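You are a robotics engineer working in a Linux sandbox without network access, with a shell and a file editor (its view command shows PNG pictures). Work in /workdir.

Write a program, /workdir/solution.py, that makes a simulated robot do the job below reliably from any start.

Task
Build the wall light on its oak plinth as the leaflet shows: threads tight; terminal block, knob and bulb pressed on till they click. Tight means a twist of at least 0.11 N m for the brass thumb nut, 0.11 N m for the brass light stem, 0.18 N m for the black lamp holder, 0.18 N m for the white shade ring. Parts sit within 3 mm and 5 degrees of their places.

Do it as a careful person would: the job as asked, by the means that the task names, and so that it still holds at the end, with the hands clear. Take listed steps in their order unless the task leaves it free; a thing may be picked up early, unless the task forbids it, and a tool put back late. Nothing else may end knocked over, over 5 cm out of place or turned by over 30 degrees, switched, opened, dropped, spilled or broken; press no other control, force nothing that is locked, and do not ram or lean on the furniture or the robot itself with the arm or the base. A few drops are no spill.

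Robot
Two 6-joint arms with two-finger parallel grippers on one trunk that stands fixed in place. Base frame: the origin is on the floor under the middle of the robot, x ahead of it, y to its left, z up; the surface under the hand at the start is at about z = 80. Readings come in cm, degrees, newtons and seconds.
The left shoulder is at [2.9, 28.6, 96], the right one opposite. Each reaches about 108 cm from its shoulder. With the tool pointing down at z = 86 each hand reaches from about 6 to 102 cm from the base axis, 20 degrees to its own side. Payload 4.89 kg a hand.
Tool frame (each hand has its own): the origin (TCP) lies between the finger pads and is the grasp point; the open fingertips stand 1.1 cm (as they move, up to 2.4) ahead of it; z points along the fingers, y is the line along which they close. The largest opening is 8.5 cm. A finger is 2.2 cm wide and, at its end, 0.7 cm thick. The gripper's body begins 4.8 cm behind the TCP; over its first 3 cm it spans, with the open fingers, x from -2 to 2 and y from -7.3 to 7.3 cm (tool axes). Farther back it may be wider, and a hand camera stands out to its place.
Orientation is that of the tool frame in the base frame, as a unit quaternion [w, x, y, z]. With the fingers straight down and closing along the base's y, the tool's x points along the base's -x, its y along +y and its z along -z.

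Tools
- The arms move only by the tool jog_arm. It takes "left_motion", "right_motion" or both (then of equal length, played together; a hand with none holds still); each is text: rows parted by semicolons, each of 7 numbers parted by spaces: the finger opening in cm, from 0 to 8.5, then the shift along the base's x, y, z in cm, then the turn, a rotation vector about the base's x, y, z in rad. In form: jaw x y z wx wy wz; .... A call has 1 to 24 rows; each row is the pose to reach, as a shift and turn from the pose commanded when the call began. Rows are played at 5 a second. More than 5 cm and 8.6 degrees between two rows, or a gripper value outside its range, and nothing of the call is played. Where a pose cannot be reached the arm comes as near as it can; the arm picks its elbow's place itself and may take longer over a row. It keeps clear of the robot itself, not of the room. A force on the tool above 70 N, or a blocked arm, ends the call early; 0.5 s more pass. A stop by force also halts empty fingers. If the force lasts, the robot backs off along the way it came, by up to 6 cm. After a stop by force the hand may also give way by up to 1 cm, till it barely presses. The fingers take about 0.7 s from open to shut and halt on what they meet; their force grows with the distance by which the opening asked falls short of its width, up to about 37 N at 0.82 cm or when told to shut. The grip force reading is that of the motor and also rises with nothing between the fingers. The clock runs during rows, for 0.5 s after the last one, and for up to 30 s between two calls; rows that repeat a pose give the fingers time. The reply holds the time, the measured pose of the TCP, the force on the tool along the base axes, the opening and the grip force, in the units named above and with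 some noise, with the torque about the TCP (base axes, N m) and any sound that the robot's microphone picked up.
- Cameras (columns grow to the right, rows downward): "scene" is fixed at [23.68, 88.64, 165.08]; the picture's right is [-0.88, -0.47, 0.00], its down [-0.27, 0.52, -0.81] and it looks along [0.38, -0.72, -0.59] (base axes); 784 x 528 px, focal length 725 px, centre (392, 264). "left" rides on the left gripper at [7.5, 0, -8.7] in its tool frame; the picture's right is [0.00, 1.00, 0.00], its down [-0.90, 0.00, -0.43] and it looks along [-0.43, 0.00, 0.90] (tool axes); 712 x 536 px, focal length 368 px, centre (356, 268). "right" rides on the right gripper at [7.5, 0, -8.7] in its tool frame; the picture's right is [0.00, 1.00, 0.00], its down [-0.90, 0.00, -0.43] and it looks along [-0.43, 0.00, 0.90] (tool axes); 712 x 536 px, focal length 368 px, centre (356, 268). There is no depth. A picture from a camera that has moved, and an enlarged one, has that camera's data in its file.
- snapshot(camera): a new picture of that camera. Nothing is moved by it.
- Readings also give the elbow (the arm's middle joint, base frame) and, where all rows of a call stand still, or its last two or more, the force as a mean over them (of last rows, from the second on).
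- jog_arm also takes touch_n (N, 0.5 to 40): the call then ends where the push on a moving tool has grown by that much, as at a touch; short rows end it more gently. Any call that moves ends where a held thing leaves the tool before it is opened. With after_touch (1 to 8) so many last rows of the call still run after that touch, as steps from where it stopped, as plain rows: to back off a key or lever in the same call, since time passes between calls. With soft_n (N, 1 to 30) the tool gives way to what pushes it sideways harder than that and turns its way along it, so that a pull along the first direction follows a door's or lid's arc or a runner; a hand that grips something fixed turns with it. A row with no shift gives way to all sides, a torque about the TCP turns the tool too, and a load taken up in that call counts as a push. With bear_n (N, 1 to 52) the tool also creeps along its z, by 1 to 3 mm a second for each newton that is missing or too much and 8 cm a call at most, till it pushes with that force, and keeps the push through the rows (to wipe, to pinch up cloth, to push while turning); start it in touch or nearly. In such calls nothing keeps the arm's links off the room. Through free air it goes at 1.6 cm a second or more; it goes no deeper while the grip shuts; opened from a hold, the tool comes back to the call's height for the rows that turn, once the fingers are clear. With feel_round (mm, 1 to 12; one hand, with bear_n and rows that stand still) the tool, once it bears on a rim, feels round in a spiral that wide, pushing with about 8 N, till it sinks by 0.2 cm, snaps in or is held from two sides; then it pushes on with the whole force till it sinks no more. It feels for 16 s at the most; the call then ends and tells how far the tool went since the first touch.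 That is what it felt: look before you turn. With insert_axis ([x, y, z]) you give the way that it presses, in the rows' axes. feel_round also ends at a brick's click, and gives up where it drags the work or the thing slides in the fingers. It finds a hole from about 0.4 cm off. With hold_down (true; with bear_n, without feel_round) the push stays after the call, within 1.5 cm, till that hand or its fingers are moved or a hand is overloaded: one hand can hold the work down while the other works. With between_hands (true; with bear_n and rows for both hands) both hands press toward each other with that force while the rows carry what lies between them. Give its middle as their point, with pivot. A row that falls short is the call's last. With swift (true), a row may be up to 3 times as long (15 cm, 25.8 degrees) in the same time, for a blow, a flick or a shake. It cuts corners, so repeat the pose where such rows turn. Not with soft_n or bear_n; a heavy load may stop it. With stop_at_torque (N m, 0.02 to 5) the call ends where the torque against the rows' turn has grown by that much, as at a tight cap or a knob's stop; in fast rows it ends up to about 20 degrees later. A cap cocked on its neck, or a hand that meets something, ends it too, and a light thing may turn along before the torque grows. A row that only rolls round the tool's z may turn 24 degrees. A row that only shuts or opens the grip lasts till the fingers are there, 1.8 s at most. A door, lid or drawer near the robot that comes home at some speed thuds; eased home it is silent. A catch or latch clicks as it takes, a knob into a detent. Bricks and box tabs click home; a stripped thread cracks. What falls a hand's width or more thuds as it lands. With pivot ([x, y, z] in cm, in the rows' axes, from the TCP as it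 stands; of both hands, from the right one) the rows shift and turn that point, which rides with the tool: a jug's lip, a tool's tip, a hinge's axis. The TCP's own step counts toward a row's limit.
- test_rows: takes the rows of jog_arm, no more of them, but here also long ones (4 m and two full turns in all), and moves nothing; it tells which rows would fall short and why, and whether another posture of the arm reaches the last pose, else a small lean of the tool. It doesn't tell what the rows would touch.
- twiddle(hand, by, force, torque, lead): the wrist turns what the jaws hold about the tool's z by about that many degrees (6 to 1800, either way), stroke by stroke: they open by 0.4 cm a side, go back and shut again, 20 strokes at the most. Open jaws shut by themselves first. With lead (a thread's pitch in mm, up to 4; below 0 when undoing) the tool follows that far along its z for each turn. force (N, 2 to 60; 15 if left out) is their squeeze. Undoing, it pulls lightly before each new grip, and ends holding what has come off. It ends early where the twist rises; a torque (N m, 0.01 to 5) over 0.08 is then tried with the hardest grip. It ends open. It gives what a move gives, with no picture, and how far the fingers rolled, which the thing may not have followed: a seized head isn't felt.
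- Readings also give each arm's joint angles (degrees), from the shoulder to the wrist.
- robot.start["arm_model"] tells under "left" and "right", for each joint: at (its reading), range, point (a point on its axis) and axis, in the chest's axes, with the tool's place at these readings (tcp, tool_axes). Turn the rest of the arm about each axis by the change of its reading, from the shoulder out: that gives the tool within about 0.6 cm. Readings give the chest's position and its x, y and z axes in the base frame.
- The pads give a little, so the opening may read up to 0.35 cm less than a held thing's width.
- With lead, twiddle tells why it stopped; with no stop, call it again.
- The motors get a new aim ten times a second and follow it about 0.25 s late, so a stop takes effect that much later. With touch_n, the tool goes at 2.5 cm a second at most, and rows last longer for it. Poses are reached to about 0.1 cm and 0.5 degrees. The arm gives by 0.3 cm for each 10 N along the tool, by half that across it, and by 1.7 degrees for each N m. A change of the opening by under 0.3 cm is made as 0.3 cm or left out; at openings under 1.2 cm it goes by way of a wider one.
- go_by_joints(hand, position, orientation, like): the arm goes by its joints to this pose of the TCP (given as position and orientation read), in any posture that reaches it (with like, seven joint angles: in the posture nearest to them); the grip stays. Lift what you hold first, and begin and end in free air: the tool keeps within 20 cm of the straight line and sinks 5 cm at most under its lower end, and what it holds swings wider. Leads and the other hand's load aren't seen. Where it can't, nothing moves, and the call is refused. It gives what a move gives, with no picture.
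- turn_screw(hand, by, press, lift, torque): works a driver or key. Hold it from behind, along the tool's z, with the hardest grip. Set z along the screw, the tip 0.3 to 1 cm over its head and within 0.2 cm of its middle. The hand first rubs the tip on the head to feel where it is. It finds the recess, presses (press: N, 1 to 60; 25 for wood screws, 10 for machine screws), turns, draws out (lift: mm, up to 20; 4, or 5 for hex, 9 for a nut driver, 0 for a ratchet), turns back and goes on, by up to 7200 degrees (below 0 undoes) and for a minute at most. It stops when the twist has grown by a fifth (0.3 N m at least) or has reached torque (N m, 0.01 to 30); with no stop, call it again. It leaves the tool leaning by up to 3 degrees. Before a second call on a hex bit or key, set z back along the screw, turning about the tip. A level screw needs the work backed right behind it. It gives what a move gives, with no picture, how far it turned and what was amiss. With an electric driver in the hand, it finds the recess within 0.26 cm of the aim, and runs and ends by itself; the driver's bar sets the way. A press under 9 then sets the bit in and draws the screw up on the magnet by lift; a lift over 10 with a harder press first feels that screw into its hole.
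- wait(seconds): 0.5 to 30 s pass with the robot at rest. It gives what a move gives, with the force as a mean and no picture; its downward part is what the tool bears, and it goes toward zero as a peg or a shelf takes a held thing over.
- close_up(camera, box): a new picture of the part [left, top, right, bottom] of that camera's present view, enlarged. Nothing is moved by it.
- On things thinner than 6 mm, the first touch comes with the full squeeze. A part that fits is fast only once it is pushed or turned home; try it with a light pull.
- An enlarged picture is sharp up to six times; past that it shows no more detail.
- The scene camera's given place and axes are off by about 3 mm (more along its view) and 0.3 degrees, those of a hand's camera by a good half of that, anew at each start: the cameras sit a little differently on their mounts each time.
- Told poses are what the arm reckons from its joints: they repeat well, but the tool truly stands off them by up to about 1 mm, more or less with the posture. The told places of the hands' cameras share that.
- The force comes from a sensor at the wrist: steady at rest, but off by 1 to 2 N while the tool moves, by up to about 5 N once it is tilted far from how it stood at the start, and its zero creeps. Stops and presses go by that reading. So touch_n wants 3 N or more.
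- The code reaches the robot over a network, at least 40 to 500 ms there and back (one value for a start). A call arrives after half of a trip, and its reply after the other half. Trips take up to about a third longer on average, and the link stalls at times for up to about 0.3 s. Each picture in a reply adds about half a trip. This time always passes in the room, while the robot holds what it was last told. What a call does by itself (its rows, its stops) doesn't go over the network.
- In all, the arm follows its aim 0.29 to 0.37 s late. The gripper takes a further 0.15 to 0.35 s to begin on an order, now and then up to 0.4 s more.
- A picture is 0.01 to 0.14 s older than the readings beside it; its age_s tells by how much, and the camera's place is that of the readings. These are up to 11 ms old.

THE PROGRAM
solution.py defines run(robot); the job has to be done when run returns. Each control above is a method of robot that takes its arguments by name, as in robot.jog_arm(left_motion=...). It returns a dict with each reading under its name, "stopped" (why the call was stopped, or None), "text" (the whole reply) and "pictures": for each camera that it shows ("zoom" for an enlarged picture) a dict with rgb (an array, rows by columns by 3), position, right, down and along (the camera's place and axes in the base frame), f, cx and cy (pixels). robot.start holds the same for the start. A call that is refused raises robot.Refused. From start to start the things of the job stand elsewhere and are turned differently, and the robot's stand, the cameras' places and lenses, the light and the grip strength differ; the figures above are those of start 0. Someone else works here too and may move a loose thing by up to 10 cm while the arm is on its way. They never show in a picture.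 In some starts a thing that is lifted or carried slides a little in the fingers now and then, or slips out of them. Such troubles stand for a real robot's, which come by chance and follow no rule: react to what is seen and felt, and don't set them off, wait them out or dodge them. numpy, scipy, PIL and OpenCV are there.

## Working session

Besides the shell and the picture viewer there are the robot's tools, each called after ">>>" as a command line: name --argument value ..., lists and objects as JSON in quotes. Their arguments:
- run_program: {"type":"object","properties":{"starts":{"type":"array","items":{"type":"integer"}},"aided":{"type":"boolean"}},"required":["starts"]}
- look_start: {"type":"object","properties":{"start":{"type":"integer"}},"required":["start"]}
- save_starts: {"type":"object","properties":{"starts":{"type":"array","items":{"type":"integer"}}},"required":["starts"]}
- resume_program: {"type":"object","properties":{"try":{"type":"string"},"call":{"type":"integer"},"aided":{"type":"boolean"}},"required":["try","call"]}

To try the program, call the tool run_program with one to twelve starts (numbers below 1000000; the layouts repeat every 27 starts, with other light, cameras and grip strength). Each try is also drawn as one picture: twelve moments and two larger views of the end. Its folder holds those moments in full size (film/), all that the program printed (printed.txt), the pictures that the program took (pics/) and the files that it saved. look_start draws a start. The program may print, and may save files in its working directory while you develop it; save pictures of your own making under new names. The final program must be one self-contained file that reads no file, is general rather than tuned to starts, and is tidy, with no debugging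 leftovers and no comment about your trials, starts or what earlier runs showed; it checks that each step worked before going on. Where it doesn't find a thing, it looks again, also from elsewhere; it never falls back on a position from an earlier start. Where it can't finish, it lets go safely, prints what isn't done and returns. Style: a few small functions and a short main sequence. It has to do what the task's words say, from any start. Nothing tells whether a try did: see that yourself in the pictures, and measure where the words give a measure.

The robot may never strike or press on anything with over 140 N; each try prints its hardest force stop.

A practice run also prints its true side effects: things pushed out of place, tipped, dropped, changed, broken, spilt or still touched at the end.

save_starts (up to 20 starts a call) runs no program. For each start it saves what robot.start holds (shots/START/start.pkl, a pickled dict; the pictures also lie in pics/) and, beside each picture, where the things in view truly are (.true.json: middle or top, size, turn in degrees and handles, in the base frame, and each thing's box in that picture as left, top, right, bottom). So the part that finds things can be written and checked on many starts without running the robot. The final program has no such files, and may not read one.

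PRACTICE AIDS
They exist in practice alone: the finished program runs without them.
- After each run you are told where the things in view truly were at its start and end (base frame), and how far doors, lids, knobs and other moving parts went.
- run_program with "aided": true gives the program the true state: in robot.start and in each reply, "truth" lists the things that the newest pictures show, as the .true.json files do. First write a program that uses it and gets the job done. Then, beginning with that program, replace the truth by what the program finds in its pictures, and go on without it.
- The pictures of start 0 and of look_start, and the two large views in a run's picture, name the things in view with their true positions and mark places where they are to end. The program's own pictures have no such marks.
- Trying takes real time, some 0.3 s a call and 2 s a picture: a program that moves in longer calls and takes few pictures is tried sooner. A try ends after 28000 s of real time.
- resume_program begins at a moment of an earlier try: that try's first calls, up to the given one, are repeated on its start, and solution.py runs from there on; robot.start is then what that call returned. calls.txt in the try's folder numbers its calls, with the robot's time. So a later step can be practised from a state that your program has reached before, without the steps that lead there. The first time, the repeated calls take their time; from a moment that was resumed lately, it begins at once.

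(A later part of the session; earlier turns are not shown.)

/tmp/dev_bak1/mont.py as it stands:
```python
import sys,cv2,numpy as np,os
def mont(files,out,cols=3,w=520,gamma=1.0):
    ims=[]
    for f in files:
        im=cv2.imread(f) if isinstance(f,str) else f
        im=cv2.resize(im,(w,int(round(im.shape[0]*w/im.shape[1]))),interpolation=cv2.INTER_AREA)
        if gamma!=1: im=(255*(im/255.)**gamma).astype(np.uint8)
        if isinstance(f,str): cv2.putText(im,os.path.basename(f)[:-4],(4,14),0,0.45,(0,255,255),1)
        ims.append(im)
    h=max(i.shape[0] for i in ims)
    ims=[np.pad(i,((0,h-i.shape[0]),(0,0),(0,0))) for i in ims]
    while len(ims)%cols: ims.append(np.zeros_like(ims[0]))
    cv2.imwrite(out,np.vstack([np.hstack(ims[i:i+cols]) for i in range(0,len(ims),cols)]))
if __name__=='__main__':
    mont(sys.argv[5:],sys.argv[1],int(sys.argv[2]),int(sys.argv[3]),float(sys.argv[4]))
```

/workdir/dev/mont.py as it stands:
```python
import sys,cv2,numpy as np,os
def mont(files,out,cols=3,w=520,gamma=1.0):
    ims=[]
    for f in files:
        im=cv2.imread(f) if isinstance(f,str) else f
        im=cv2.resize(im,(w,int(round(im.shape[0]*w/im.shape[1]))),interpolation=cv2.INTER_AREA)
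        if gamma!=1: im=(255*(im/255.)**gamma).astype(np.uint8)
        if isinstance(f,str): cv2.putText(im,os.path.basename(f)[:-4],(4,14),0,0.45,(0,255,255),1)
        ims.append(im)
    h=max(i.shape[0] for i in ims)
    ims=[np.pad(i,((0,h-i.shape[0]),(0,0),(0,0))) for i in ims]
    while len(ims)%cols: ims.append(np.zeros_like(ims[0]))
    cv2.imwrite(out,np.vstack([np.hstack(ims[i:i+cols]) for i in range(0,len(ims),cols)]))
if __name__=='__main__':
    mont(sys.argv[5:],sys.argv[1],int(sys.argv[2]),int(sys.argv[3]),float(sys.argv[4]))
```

```bash
cd /workdir; python3 dev/lg.py 019 191 104 195 | grep -v "n1 \[" | cut -c1-215 | sed -n '1,200p' | grep -v "8.50" | cut -c1-200 | head -90
```

```text
#108 t167 r262 identify 10 rose score 0.56 len 193.3 p[88.78 14.15 81.25] tilt 4.2 dir 64 yaw 16.2 mid [88.86 14.32 83.74]
#108 t167 r262 fit 11 settle rose score 0.27 len 193.7 p[88.79 14.18 81.26] tilt 0.0 dir 0 yaw 15.8 moved [-0.07 -0.13  0.01] 0.3 deg
#108 t167 r262 seen p[88.79 14.18 81.26] tilt 0.0 dir 0 yaw 15.8
#108 t167 r262 > pick rose
#108 t167 r262 > best_grasp rose
#108 t167 r262 grasp left incline 0 width 2.4 shallow False open 4.0 direct True
  #110 t171 l n3 [4.00 -0.32 -2.88 -2.62 0.00 0.00 0.01]  -> p[88.78, 14.14, 90.18] tilt0.2 j6 11 gap4.00 g0 F[-0.6, 0.2, 0.7] M[-0.03, -0.09, -0.01]  
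  #111 t174 l n9 [4.00 0.00 0.00 -3.70 0.00 0.00 0.00] {touch_n: 6} -> p[88.8, 14.14, 86.46] tilt0.2 j6 11 gap4.00 g0 F[-0.2, -0.2, 1.2] M[0.04, -0.04, 0.02]  
  #113 t178 l n6 [0.00 0.00 0.00 4.70 0.00 0.00 0.00]  -> p[88.79, 14.14, 91.12] tilt0.3 j6 11 gap2.40 g29 F[-0.5, 0.5, -1.3] M[-0.07, -0.07, -0.02]  
#113 t178 r274 > aim_at_place left
  #115 t182 l n14 [0.00 -16.33 -4.88 3.92 0.00 0.00 1.30]  -> p[72.48, 9.28, 95.09] tilt0.3 j6 91 gap2.40 g29 F[-0.3, 0.0, -1.1] M[0.0, -0.06, -0.02]  
#119 t186 r290 fit 12 check_hold rose score 0.22 len 67.3 p[81.    2.38 87.88] tilt 1.1 dir 79 yaw 90.1 moved [ 0.03  0.06 -0.01] 1.0 deg
#119 t186 r290 fit 13 check_hold rose score 0.45 len 67.1 p[81.13  2.3  87.86] tilt 3.5 dir 127 yaw 91.4 moved [ 0.16 -0.02 -0.03] 3.8 deg
#119 t186 r290 fit 14 aim_at_place bracket score 0.50 len 54.7 p[80.84  2.32 83.08] tilt 0.0 dir 0 yaw 90.1 moved [-0.12 -0.05 -0.02] 0.0 deg
#119 t186 r290 > lower left
  #120 t188 l n3 [0.00 -0.10 -0.24 0.01 0.05 0.04 -0.02]  -> p[80.86, 2.13, 93.11] tilt3.6 j6 93 gap2.40 g29 F[0.3, 0.0, -1.0] M[0.01, 0.04, -0.01]  
  #121 t192 l n24 [0.00 0.00 0.00 -4.98 0.00 0.00 0.00] {touch_n: 3} -> p[80.89, 2.13, 89.78] tilt3.6 j6 93 gap2.40 g28 F[0.1, -0.1, 0.5] M[0.0, 0.02, 0.0] stopped in row 18 (left hand): the force on 
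  #122 t194 l n5 [0.00 0.00 0.00 0.00 0.00 0.00 0.00] {bear_n: 4, } -> p[80.89, 2.13, 89.78] tilt3.4 j6 93 gap2.40 g28 F[0.0, 0.1, 2.5] M[0.0, 0.0, -0.02]  
#122 t194 r304 < lower None height 1.45 off [ 0.03 -0.  ]
#122 t194 r304 > let_go left
  #124 t199 l n5 [3.40 0.14 -0.18 3.68 0.00 0.00 0.00]  -> p[81.01, 1.94, 93.27] tilt3.6 j6 94 gap3.39 g0 F[-0.1, 0.5, -0.7] M[-0.06, -0.01, -0.02]  
#124 t199 r310 > verify left rose
#125 t199 r312 fit 15 verify rose score 0.20 len 86.3 p[80.82  2.41 83.15] tilt 0.7 dir -66 yaw 90.1 moved [-0.03  0.09  0.05] 0.7 deg
#125 t199 r312 > examine left rose
#131 t206 r324 identify 16 rose score 0.57 len 195.0 p[80.82  2.42 84.55] tilt 0.2 dir -98 yaw -19.6 mid [80.82  2.41 87.05]
#131 t206 r324 fit 17 settle rose score 0.57 len 195.3 p[80.82  2.42 84.55] tilt 0.0 dir 0 yaw -19.6 moved [0. 0. 0.] 0.0 deg
#131 t206 r324 seen p[80.82  2.42 84.55] tilt 0.0 dir 0 yaw -19.6
#131 t206 r324 ! verify it does not sit right
#131 t206 r324 > free_hands
#131 t206 r324 > find_again rose
#131 t206 r324 > examine left rose
#137 t213 r334 identify 18 rose score 0.59 len 195.0 p[80.81  2.42 84.55] tilt 0.2 dir -107 yaw -19.6 mid [80.81  2.41 87.05]
#137 t213 r334 fit 19 settle rose score 0.58 len 195.0 p[80.81  2.41 84.55] tilt 0.0 dir 0 yaw -19.6 moved [0. 0. 0.] 0.0 deg
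#137 t213 r334 seen p[80.81  2.41 84.55] tilt 0.0 dir 0 yaw -19.6
#137 t213 r334 > examine left rose
#143 t220 r346 identify 20 rose score 0.56 len 195.0 p[80.81  2.41 84.54] tilt 0.2 dir -91 yaw 125.7 mid [80.81  2.4  87.04]
#143 t220 r346 fit 21 settle rose score 0.55 len 195.2 p[80.81  2.4  84.55] tilt 0.0 dir 0 yaw 125.8 moved [-0.    0.    0.01] 0.0 deg
#143 t220 r346 seen p[80.81  2.4  84.55] tilt 0.0 dir 0 yaw 125.8
#143 t220 r346 > pick rose
#143 t220 r346 > best_grasp rose
#143 t220 r346 grasp left incline 0 width 2.4 shallow False open 4.0 direct True
  #145 t225 l n4 [4.00 -0.18 -2.71 -3.14 0.00 0.00 -0.16]  -> p[80.83, 2.36, 93.52] tilt0.1 j6 9 gap4.00 g0 F[0.1, 0.9, 0.9] M[-0.13, 0.0, 0.0]  
  #146 t228 l n9 [4.00 0.00 0.00 -3.70 0.00 0.00 0.00] {touch_n: 6} -> p[80.79, 2.36, 89.81] tilt0.1 j6 9 gap4.00 g0 F[-0.1, 0.6, 0.2] M[-0.08, -0.03, 0.0]  
  #148 t231 l n6 [0.00 0.00 0.00 4.70 0.00 0.00 0.00]  -> p[80.8, 2.35, 94.46] tilt0.1 j6 9 gap2.37 g29 F[-0.5, 0.3, -0.7] M[-0.02, -0.07, -0.02]  
#148 t231 r360 > aim_at_place left
  #150 t235 l n7 [0.00 6.75 0.28 0.63 -0.01 -0.07 -0.62]  -> p[87.59, 2.64, 95.04] tilt4.1 j6 -28 gap2.37 g28 F[-0.1, 0.0, -1.4] M[-0.02, -0.01, -0.01]  
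  #153 t238 l n4 [0.00 -6.72 -0.36 -2.00 0.03 0.06 0.00]  -> p[80.77, 2.28, 93.1] tilt0.3 j6 -26 gap2.37 g29 F[0.2, 0.1, -1.0] M[0.0, 0.01, -0.02]  
#154 t238 r374 fit 22 check_hold rose score 0.41 len 66.1 p[80.81  2.26 87.84] tilt 0.1 dir -149 yaw 90.0 moved [ 0.04 -0.   -0.06] 0.3 deg
#154 t238 r374 fit 23 check_hold rose score 0.42 len 65.9 p[80.81  2.26 87.84] tilt 0.2 dir -140 yaw 90.5 moved [ 0.04  0.   -0.06] 0.7 deg
#154 t238 r374 fit 24 aim_at_place bracket score 0.64 len 63.9 p[80.93  2.46 83.08] tilt 0.0 dir 0 yaw 89.9 moved [ 0.08  0.14 -0.02] 0.2 deg
#154 t238 r374 > lower left
  #155 t240 l n3 [0.00 0.13 0.21 0.04 -0.00 0.00 -0.00]  -> p[80.96, 2.48, 93.17] tilt0.3 j6 -26 gap2.37 g29 F[-0.7, 0.0, -1.5] M[0.03, -0.11, 0.0]  
  #156 t245 l n24 [0.00 0.00 0.00 -4.98 0.00 0.00 0.00] {touch_n: 3} -> p[80.97, 2.47, 89.84] tilt0.3 j6 -26 gap2.37 g29 F[-0.6, 0.6, -0.6] M[-0.07, -0.1, 0.01] stopped in row 18 (left hand): the forc
  #157 t247 l n5 [0.00 0.00 0.00 0.00 0.00 0.00 0.00] {bear_n: 4, } -> p[80.98, 2.46, 89.82] tilt0.4 j6 -26 gap2.37 g29 F[-0.5, 0.7, 3.4] M[-0.07, -0.1, 0.01]  
#157 t247 r389 < lower None height 1.46 off [-0.04 -0.1 ]
#157 t247 r389 > let_go left
  #159 t251 l n5 [3.40 -0.00 0.02 3.64 0.00 0.00 0.00]  -> p[80.95, 2.55, 93.32] tilt0.4 j6 -27 gap3.39 g0 F[0.1, -0.2, 0.5] M[0.02, 0.01, -0.03]  
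#159 t251 r395 > verify left rose
#160 t251 r397 fit 25 verify rose score 0.17 len 83.1 p[81.04  2.33 83.38] tilt 2.2 dir 109 yaw 89.9 moved [ 0.11 -0.14  0.28] 2.2 deg
#160 t251 r397 > examine left rose
#166 t256 r407 identify 26 rose score 0.59 len 195.1 p[80.94  2.52 84.53] tilt 0.4 dir -74 yaw 124.7 mid [80.95  2.51 87.03]
#166 t256 r407 fit 27 settle rose score 0.56 len 194.3 p[80.95  2.51 84.53] tilt 0.0 dir 0 yaw 124.7 moved [-0.    0.01 -0.  ] 0.1 deg
#166 t256 r407 seen p[80.95  2.51 84.53] tilt 0.0 dir 0 yaw 124.7
#166 t256 r407 ! verify it does not sit right
#166 t256 r407 > free_hands
#166 t256 r407 > find_again rose
#166 t256 r407 > examine left rose
#172 t263 r417 identify 28 rose score 0.59 len 195.4 p[80.96  2.5  84.55] tilt 0.4 dir -82 yaw 124.8 mid [80.97  2.49 87.05]
#172 t263 r417 fit 29 settle rose score 0.56 len 195.0 p[80.97  2.49 84.55] tilt 0.0 dir 0 yaw 124.7 moved [-0.    0.01 -0.  ] 0.0 deg
#172 t263 r417 seen p[80.97  2.49 84.55] tilt 0.0 dir 0 yaw 124.7
#172 t263 r417 > examine left rose
#178 t270 r428 identify 30 rose score 0.59 len 195.0 p[80.97  2.51 84.55] tilt 0.4 dir -87 yaw 124.8 mid [80.97  2.49 87.05]
#178 t270 r428 fit 31 settle rose score 0.57 len 195.1 p[80.97  2.5  84.55] tilt 0.0 dir 0 yaw 124.7 moved [-0.    0.01 -0.  ] 0.0 deg
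#178 t270 r428 seen p[80.97  2.5  84.55] tilt 0.0 dir 0 yaw 124.7
#178 t270 r428 > pick rose
#178 t270 r428 > best_grasp rose
#178 t270 r428 grasp left incline 0 width 2.4 shallow False open 4.0 direct True
  #180 t275 l n4 [4.00 -1.51 -2.24 -3.14 0.00 0.00 -0.18]  -> p[80.97, 2.48, 93.5] tilt0.3 j6 -22 gap4.03 g0 F[-0.4, 0.1, 0.0] M[-0.02, -0.08, 0.01]  
  #181 t278 l n9 [4.00 0.00 0.00 -3.70 0.00 0.00 0.00] {touch_n: 6} -> p[80.99, 2.47, 89.78] tilt0.3 j6 -22 gap4.03 g0 F[0.1, 0.2, 0.7] M[-0.01, -0.01, 0.01]  
  #183 t281 l n6 [0.00 0.00 0.00 4.70 0.00 0.00 0.00]  -> p[80.97, 2.49, 94.46] tilt0.3 j6 -22 gap2.37 g29 F[-0.2, 0.7, -1.0] M[-0.09, -0.05, 0.0]  
#183 t281 r442 > aim_at_place left
  #185 t284 l n7 [0.00 5.95 -3.09 0.63 -0.02 -0.10 -0.61]  -> p[86.92, -0.55, 95.09] tilt5.6 j6 -56 gap2.37 g28 F[-0.3, 0.6, -1.8] M[-0.12, -0.05, -0.02]  
  #188 t288 l n4 [0.00 -5.99 3.06 -2.00 0.05 0.09 0.00]  -> p[80.93, 2.48, 93.1] tilt0.4 j6 -56 gap2.37 g29 F[0.4, 0.0, -1.5] M[0.02, 0.04, -0.01]  
#189 t288 r455 fit 32 check_hold rose score 0.46 len 67.9 p[80.94  2.48 87.88] tilt 0.4 dir -104 yaw 90.1 moved [ 0.03 -0.03 -0.02] 0.3 deg
#189 t288 r456 fit 33 check_hold rose score 0.47 len 67.7 p[80.95  2.48 87.87] tilt 0.5 dir -118 yaw 90.0 moved [ 0.04 -0.03 -0.02] 0.4 deg
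#189 t288 r456 fit 34 aim_at_place bracket score 0.67 len 48.7 p[80.96  2.48 83.07] tilt 0.0 dir 0 yaw 89.9 moved [ 0.03  0.02 -0.03] 0.0 deg
#189 t288 r456 > lower left
  #190 t290 l n3 [0.00 0.02 0.03 0.00 -0.01 0.00 -0.00]  -> p[80.93, 2.48, 93.13] tilt0.3 j6 -56 gap2.37 g29 F[0.4, 0.1, -1.3] M[-0.01, 0.04, -0.01]  
  #191 t296 l n24 [0.00 0.00 0.00 -4.98 0.00 0.00 0.00] {touch_n: 3} -> p[80.99, 2.47, 88.29] tilt0.3 j6 -56 gap2.37 g29 F[0.0, 0.4, 1.0] M[-0.03, -0.07, 0.01] stopped in row 24 (left hand): the force
  #192 t298 l n5 [0.00 0.00 0.00 0.00 0.00 0.00 0.00] {bear_n: 4, } -> p[80.98, 2.47, 88.29] tilt0.3 j6 -56 gap2.37 g29 F[0.1, 0.5, 3.4] M[-0.08, -0.04, -0.01]  
```

```bash
cd /workdir/dev; python3 mont.py /tmp/m.png 2 840 1 ../runs/019_start191/ov/{010,016,018,020}_*identify_rose.jpg
```

```text
(no output)
```

View /tmp/m.png

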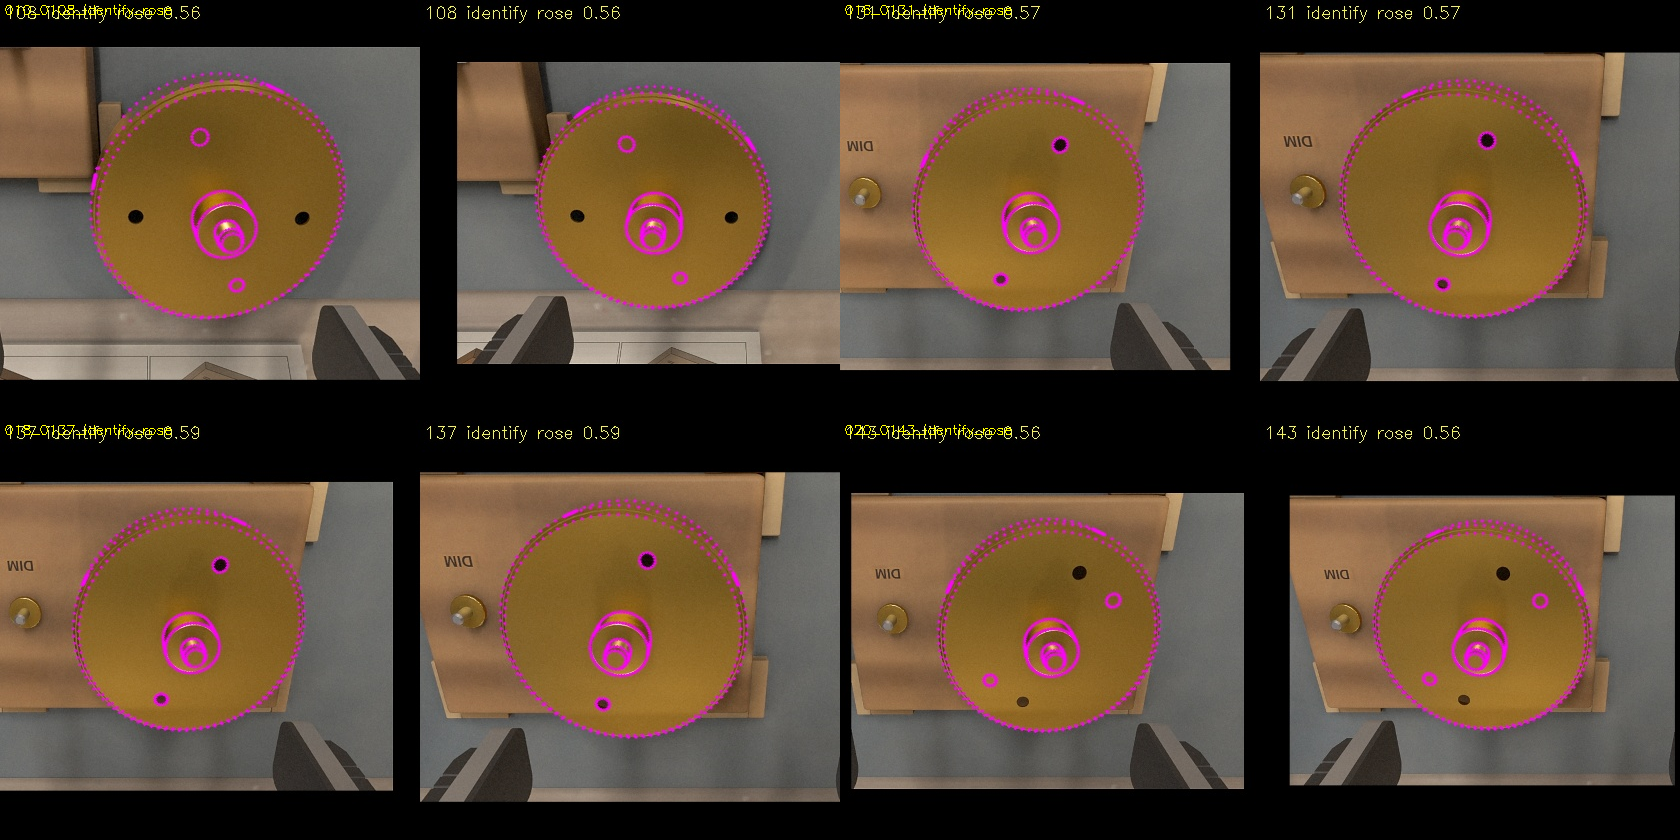

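```bash
cd /workdir; python3 dev/lg.py 019 211 540 688 | awk '{ if ($0 ~ /^#/) print substr($0,1,100); else { match($0,/j6 [-0-9]+/); j=substr($0,RSTART,RLENGTH); match($0,/p\[[^]]*\]/); p=substr($0,RSTART,RLENGTH); match($0,/F\[[^]]*\] M\[[^]]*\]/); f=substr($0,RSTART,RLENGTH); match($0,/gap[0-9.]+/); g=substr($0,RSTART,RLENGTH); print $1,$4,p,j,g,f,($0 ~ /stopped/ ? "STOP":"") } }' | awk 'NR<45 || NR>115'
```

```text
#540 t866 r1617 fit 67 check_hold ring score 0.50 len 35.8 p[86.15  7.3  98.42] tilt 1.1 dir 127 yaw
#540 t866 r1617 fit 68 check_hold ring score 0.65 len 35.8 p[86.17  7.3  98.41] tilt 2.1 dir 125 yaw
#540 t866 r1617 fit 69 aim_at_place holder score 0.62 len 49.3 p[86.05  7.38 92.79] tilt 0.0 dir 0 y
#540 t866 r1617 > lower left
#541 n3 p[85.68, 7.19, 100.94] j6 45 gap4.08 F[-0.7, 0.0, -0.5] M[0.03, -0.13, 0.02] 
#542 n12 p[85.68, 7.14, 98.75] j6 45 gap4.08 F[-0.1, -0.2, 0.6] M[-0.05, 0.02, 0.02] STOP
#543 n5 p[85.67, 7.14, 98.75] j6 45 gap4.08 F[-0.1, -0.4, 3.6] M[-0.03, 0.0, 0.02] 
#543 t872 r1630 < lower None height 0.64 off [0.01 0.04]
#543 t872 r1630 > screw left
#544 n22 p[85.68, 7.7, 98.71] j6 -34 gap4.08 F[0.2, -0.4, 0.2] M[0.03, -0.03, 0.0] STOP
#544 t877 r1643 > tighten left
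#545 n1 p[85.68, 7.69, 98.71] j6 -34 gap5.00 F[-0.4, -0.3, -0.1] M[0.04, -0.07, 0.04] 
#546 n18 p[85.62, 7.07, 98.62] j6 91 gap5.00 F[-0.6, -1.0, -0.3] M[0.14, -0.11, -0.01] 
#547 n3 p[85.98, 7.06, 98.33] j6 90 gap5.00 F[-0.1, -0.1, -0.1] M[-0.02, -0.04, 0.01] 
#548 n1 p[85.95, 7.07, 98.34] j6 90 gap4.08 F[-0.6, 0.2, -0.6] M[-0.02, -0.06, 0.0] 
#549 n3 p[85.93, 7.08, 98.32] j6 85 gap4.08 F[-1.1, -0.6, -0.2] M[0.08, -0.1, 0.03] 
#550 n3 p[85.91, 7.09, 98.32] j6 80 gap4.08 F[-1.0, -0.1, -0.4] M[0.03, -0.11, 0.04] 
#551 n3 p[85.88, 7.11, 98.32] j6 74 gap4.08 F[-0.7, 0.1, 0.3] M[-0.02, -0.11, 0.04] 
#552 n3 p[85.85, 7.11, 98.33] j6 70 gap4.08 F[-0.5, -0.4, 0.3] M[0.08, -0.01, 0.04] 
#553 n3 p[85.83, 7.13, 98.33] j6 64 gap4.08 F[-0.2, 0.0, 0.3] M[0.02, 0.0, 0.05] 
#554 n3 p[85.81, 7.15, 98.33] j6 59 gap4.08 F[-0.4, 0.0, -0.1] M[0.03, -0.03, 0.03] 
#555 n3 p[85.77, 7.21, 98.34] j6 54 gap4.08 F[-0.3, 0.1, 0.1] M[0.0, -0.02, 0.05] 
#556 n3 p[85.75, 7.23, 98.33] j6 49 gap4.08 F[-0.3, 0.4, 0.1] M[0.01, -0.07, 0.04] 
#557 n3 p[85.74, 7.26, 98.33] j6 44 gap4.08 F[-0.5, -0.3, 0.4] M[0.07, -0.07, 0.07] 
#558 n3 p[85.73, 7.29, 98.33] j6 39 gap4.08 F[2.5, -1.9, 0.3] M[0.07, -0.07, 0.04] 
#559 n3 p[85.73, 7.32, 98.33] j6 33 gap4.08 F[-0.2, -0.1, -0.3] M[-0.04, -0.05, 0.04] 
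#560 n3 p[85.73, 7.35, 98.29] j6 28 gap4.08 F[0.3, -1.3, -0.1] M[0.0, 0.0, 0.04] 
#560 t902 r1696 < tighten False height 0.11 off [ 0.05 -0.05]
#561 n1 p[85.73, 7.36, 98.3] j6 28 gap4.97 F[-0.2, -0.1, 0.0] M[0.02, -0.04, 0.01] 
#562 n10 p[85.96, 7.13, 98.38] j6 92 gap4.97 F[-1.3, -0.5, -0.1] M[0.07, -0.2, -0.01] 
#563 n3 p[85.9, 7.04, 98.36] j6 90 gap4.97 F[-0.2, 0.1, 0.2] M[-0.04, -0.06, 0.0] 
#564 n1 p[85.91, 7.05, 98.37] j6 90 gap4.08 F[-0.2, 0.2, 0.4] M[-0.06, -0.08, -0.01] 
#565 n24 p[85.84, 7.06, 98.36] j6 74 gap4.08 F[-0.3, -0.1, -0.7] M[-0.04, -0.2, -0.03] STOP
#565 t911 r1710 > tighten left
#566 n1 p[85.85, 7.06, 98.36] j6 75 gap4.97 F[-0.4, 0.0, -0.9] M[0.04, -0.1, 0.0] 
#567 n4 p[85.92, 7.04, 98.35] j6 90 gap4.97 F[-0.7, 0.6, 0.8] M[-0.1, -0.12, -0.02] 
#568 n3 p[85.94, 7.04, 98.37] j6 90 gap4.97 F[-0.5, 0.2, 0.2] M[-0.03, -0.1, -0.01] 
#569 n1 p[85.94, 7.04, 98.39] j6 90 gap4.21 F[-0.7, -0.1, 0.4] M[0.0, -0.13, -0.02] 
#570 n3 p[85.91, 7.05, 98.39] j6 85 gap4.21 F[-0.5, 0.1, 0.1] M[-0.03, -0.1, 0.04] 
#571 n3 p[85.89, 7.06, 98.38] j6 80 gap4.21 F[-0.7, 0.1, 0.4] M[-0.04, -0.09, 0.03] 
#572 n3 p[85.86, 7.1, 98.39] j6 75 gap4.21 F[-0.5, -0.2, 0.0] M[0.05, -0.04, 0.05] 
#573 n3 p[85.83, 7.12, 98.39] j6 70 gap4.21 F[-0.5, 0.0, -0.2] M[0.0, -0.09, 0.02] 
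#574 n3 p[85.81, 7.13, 98.39] j6 64 gap4.21 F[-1.1, 0.0, 0.4] M[0.05, -0.11, 0.04] 
#575 n3 p[85.79, 7.13, 98.37] j6 59 gap4.21 F[-1.3, -0.2, -0.1] M[0.06, -0.18, 0.04] 
#643 n3 p[85.75, 7.14, 98.36] j6 49 gap4.21 F[-0.3, 0.2, 0.0] M[0.06, -0.04, 0.06] 
#644 n3 p[85.73, 7.16, 98.36] j6 44 gap4.21 F[-0.2, -0.6, 0.6] M[0.12, 0.0, 0.07] 
#645 n3 p[85.72, 7.23, 98.35] j6 39 gap4.21 F[-0.7, -0.6, 0.4] M[0.11, -0.07, 0.07] 
#646 n3 p[85.71, 7.26, 98.34] j6 33 gap4.21 F[0.0, -0.2, 1.0] M[0.1, 0.03, 0.08] 
#647 n3 p[85.72, 7.3, 98.35] j6 28 gap4.21 F[-0.2, -0.3, -0.2] M[0.06, 0.02, 0.09] 
#648 n3 p[85.71, 7.33, 98.35] j6 23 gap4.21 F[-0.6, 0.0, -0.2] M[0.04, -0.07, 0.05] 
#649 n3 p[85.71, 7.34, 98.34] j6 18 gap4.21 F[-0.2, -0.8, 0.7] M[0.16, 0.01, 0.07] 
#650 n3 p[85.7, 7.37, 98.33] j6 13 gap4.21 F[0.0, -0.5, 0.7] M[0.12, -0.03, 0.07] 
#651 n3 p[85.71, 7.39, 98.34] j6 7 gap4.21 F[-0.1, 0.3, -0.6] M[0.01, -0.04, 0.07] 
#652 n3 p[85.72, 7.42, 98.34] j6 2 gap4.21 F[0.2, -0.6, 0.3] M[0.14, 0.03, 0.08] 
#653 n3 p[85.72, 7.47, 98.37] j6 -3 gap4.21 F[-0.4, -0.3, 0.1] M[0.05, -0.03, 0.08] 
#654 n3 p[85.74, 7.5, 98.37] j6 -8 gap4.21 F[-1.4, -0.1, -1.8] M[0.03, -0.12, 0.09] 
#655 n3 p[85.75, 7.55, 98.32] j6 -14 gap4.21 F[-1.1, 0.2, -3.4] M[0.03, -0.01, 0.07] 
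#656 n3 p[85.78, 7.57, 98.32] j6 -19 gap4.21 F[-1.3, 0.1, -3.2] M[0.09, -0.08, 0.07] 
#657 n3 p[85.8, 7.6, 98.32] j6 -24 gap4.21 F[-0.8, 0.3, -2.3] M[0.06, 0.04, 0.08] 
#658 n3 p[85.87, 7.6, 98.34] j6 -29 gap4.21 F[-1.7, -0.1, -3.4] M[0.11, -0.07, 0.08] 
#659 n3 p[85.9, 7.62, 98.33] j6 -34 gap4.21 F[-0.9, 0.0, -3.8] M[0.12, 0.01, 0.07] 
#659 t1061 r2074 < tighten False height 0.15 off [-0.04 -0.1 ]
#660 n1 p[85.85, 7.62, 98.37] j6 -34 gap5.08 F[-0.2, -0.6, 0.2] M[0.08, -0.02, 0.05] 
#661 n18 p[85.92, 6.9, 98.34] j6 94 gap5.08 F[-0.7, -0.2, -0.1] M[0.03, -0.13, -0.01] 
#662 n3 p[85.91, 7.03, 98.36] j6 90 gap5.08 F[-0.9, -0.6, -0.1] M[0.08, -0.14, 0.0] 
#663 n1 p[85.93, 7.0, 98.43] j6 90 gap4.21 F[2.3, -1.9, -0.2] M[0.06, -0.19, -0.01] 
#664 n24 p[86.22, 7.74, 98.3] j6 -98 gap4.21 F[1.1, -0.1, 0.6] M[-0.02, -0.12, 0.07] 
#665 n2 p[86.27, 7.72, 98.3] j6 -106 gap4.21 F[0.3, -0.7, 1.0] M[0.05, -0.13, 0.07] 
#666 n1 p[86.27, 7.73, 98.3] j6 -106 gap5.08 F[-0.9, -0.3, 1.0] M[0.04, -0.12, 0.03] 
#667 n24 p[85.95, 7.09, 98.22] j6 80 gap5.08 F[0.0, -0.1, 0.2] M[0.0, -0.04, 0.01] 
#668 n3 p[86.01, 7.03, 98.34] j6 96 gap5.08 F[-0.9, -0.1, 0.2] M[0.02, -0.16, 0.0] 
#669 n3 p[85.9, 6.99, 98.42] j6 90 gap5.08 F[-0.3, 0.1, 0.0] M[0.0, -0.09, 0.0] 
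#670 n1 p[85.95, 6.98, 98.44] j6 90 gap4.05 F[0.0, -0.7, 0.1] M[0.04, -0.06, 0.0] 
#671 n24 p[86.2, 7.69, 98.32] j6 -98 gap4.05 F[2.0, 3.0, 0.1] M[-0.04, -0.04, 0.06] 
#672 n2 p[86.25, 7.67, 98.32] j6 -106 gap4.05 F[1.7, 2.0, 0.3] M[0.15, -0.02, 0.06] 
#673 n1 p[86.22, 7.57, 98.33] j6 -106 gap4.97 F[-0.3, -0.7, -0.1] M[0.09, -0.03, 0.02] 
#674 n24 p[85.83, 6.79, 98.33] j6 80 gap4.97 F[-0.2, -0.1, 0.5] M[0.0, -0.07, 0.01] 
#675 n3 p[85.91, 6.77, 98.29] j6 96 gap4.97 F[-0.2, 0.5, 0.4] M[-0.09, -0.06, 0.0] 
#676 n3 p[85.93, 7.0, 98.41] j6 90 gap4.97 F[0.1, 0.2, -0.5] M[-0.02, -0.04, 0.01] 
#677 n1 p[85.95, 7.0, 98.44] j6 90 gap4.16 F[0.9, -0.1, -0.3] M[-0.03, 0.0, 0.01] 
#678 n24 p[85.91, 7.01, 98.44] j6 85 gap4.16 F[1.5, -1.0, -0.4] M[0.05, -0.07, -0.12] STOP
#678 t1116 r2216 > tighten left
#679 n1 p[85.92, 7.01, 98.44] j6 85 gap5.05 F[-0.3, -0.4, -0.3] M[0.05, -0.08, -0.02] 
#680 n3 p[85.96, 7.0, 98.42] j6 90 gap5.05 F[-1.4, 0.0, 0.1] M[0.02, -0.23, -0.02] 
#681 n3 p[85.95, 7.0, 98.42] j6 90 gap5.05 F[-1.7, -0.1, -0.2] M[0.03, -0.27, -0.02] 
#682 n1 p[85.94, 7.0, 98.44] j6 90 gap4.21 F[-0.8, -0.3, 2.4] M[0.05, -0.21, -0.01] 
#683 n3 p[85.91, 7.01, 98.44] j6 85 gap4.21 F[1.9, -0.8, 2.6] M[0.04, 0.01, 0.18] 
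#684 n3 p[85.88, 7.03, 98.43] j6 80 gap4.21 F[0.6, -0.4, 2.8] M[-0.04, -0.16, 0.27] 
#685 n3 p[85.87, 7.03, 98.41] j6 75 gap4.21 F[1.5, -1.2, 3.8] M[0.06, -0.07, 0.35] 
#685 t1126 r2237 < tighten True height 0.23 off [-0.02 -0.03]
#685 t1126 r2237 > let_go left
#686 n1 p[85.87, 7.04, 98.41] j6 75 gap5.16 F[-0.4, -0.4, 0.0] M[0.05, -0.09, 0.0] 
#687 n4 p[85.56, 6.7, 100.83] j6 75 gap5.16 F[0.3, 0.0, 0.0] M[-0.01, 0.02, 0.01] 
#687 t1130 r2242 > verify left ring
#688 t1130 r2244 fit 70 verify ring score 0.59 len 39.3 p[86.06  7.32 95.49] tilt 0.1 dir -173 yaw 9
#688 t1130 r2244 > complete bulb
#688 t1130 r2244 > examine right bulb
```

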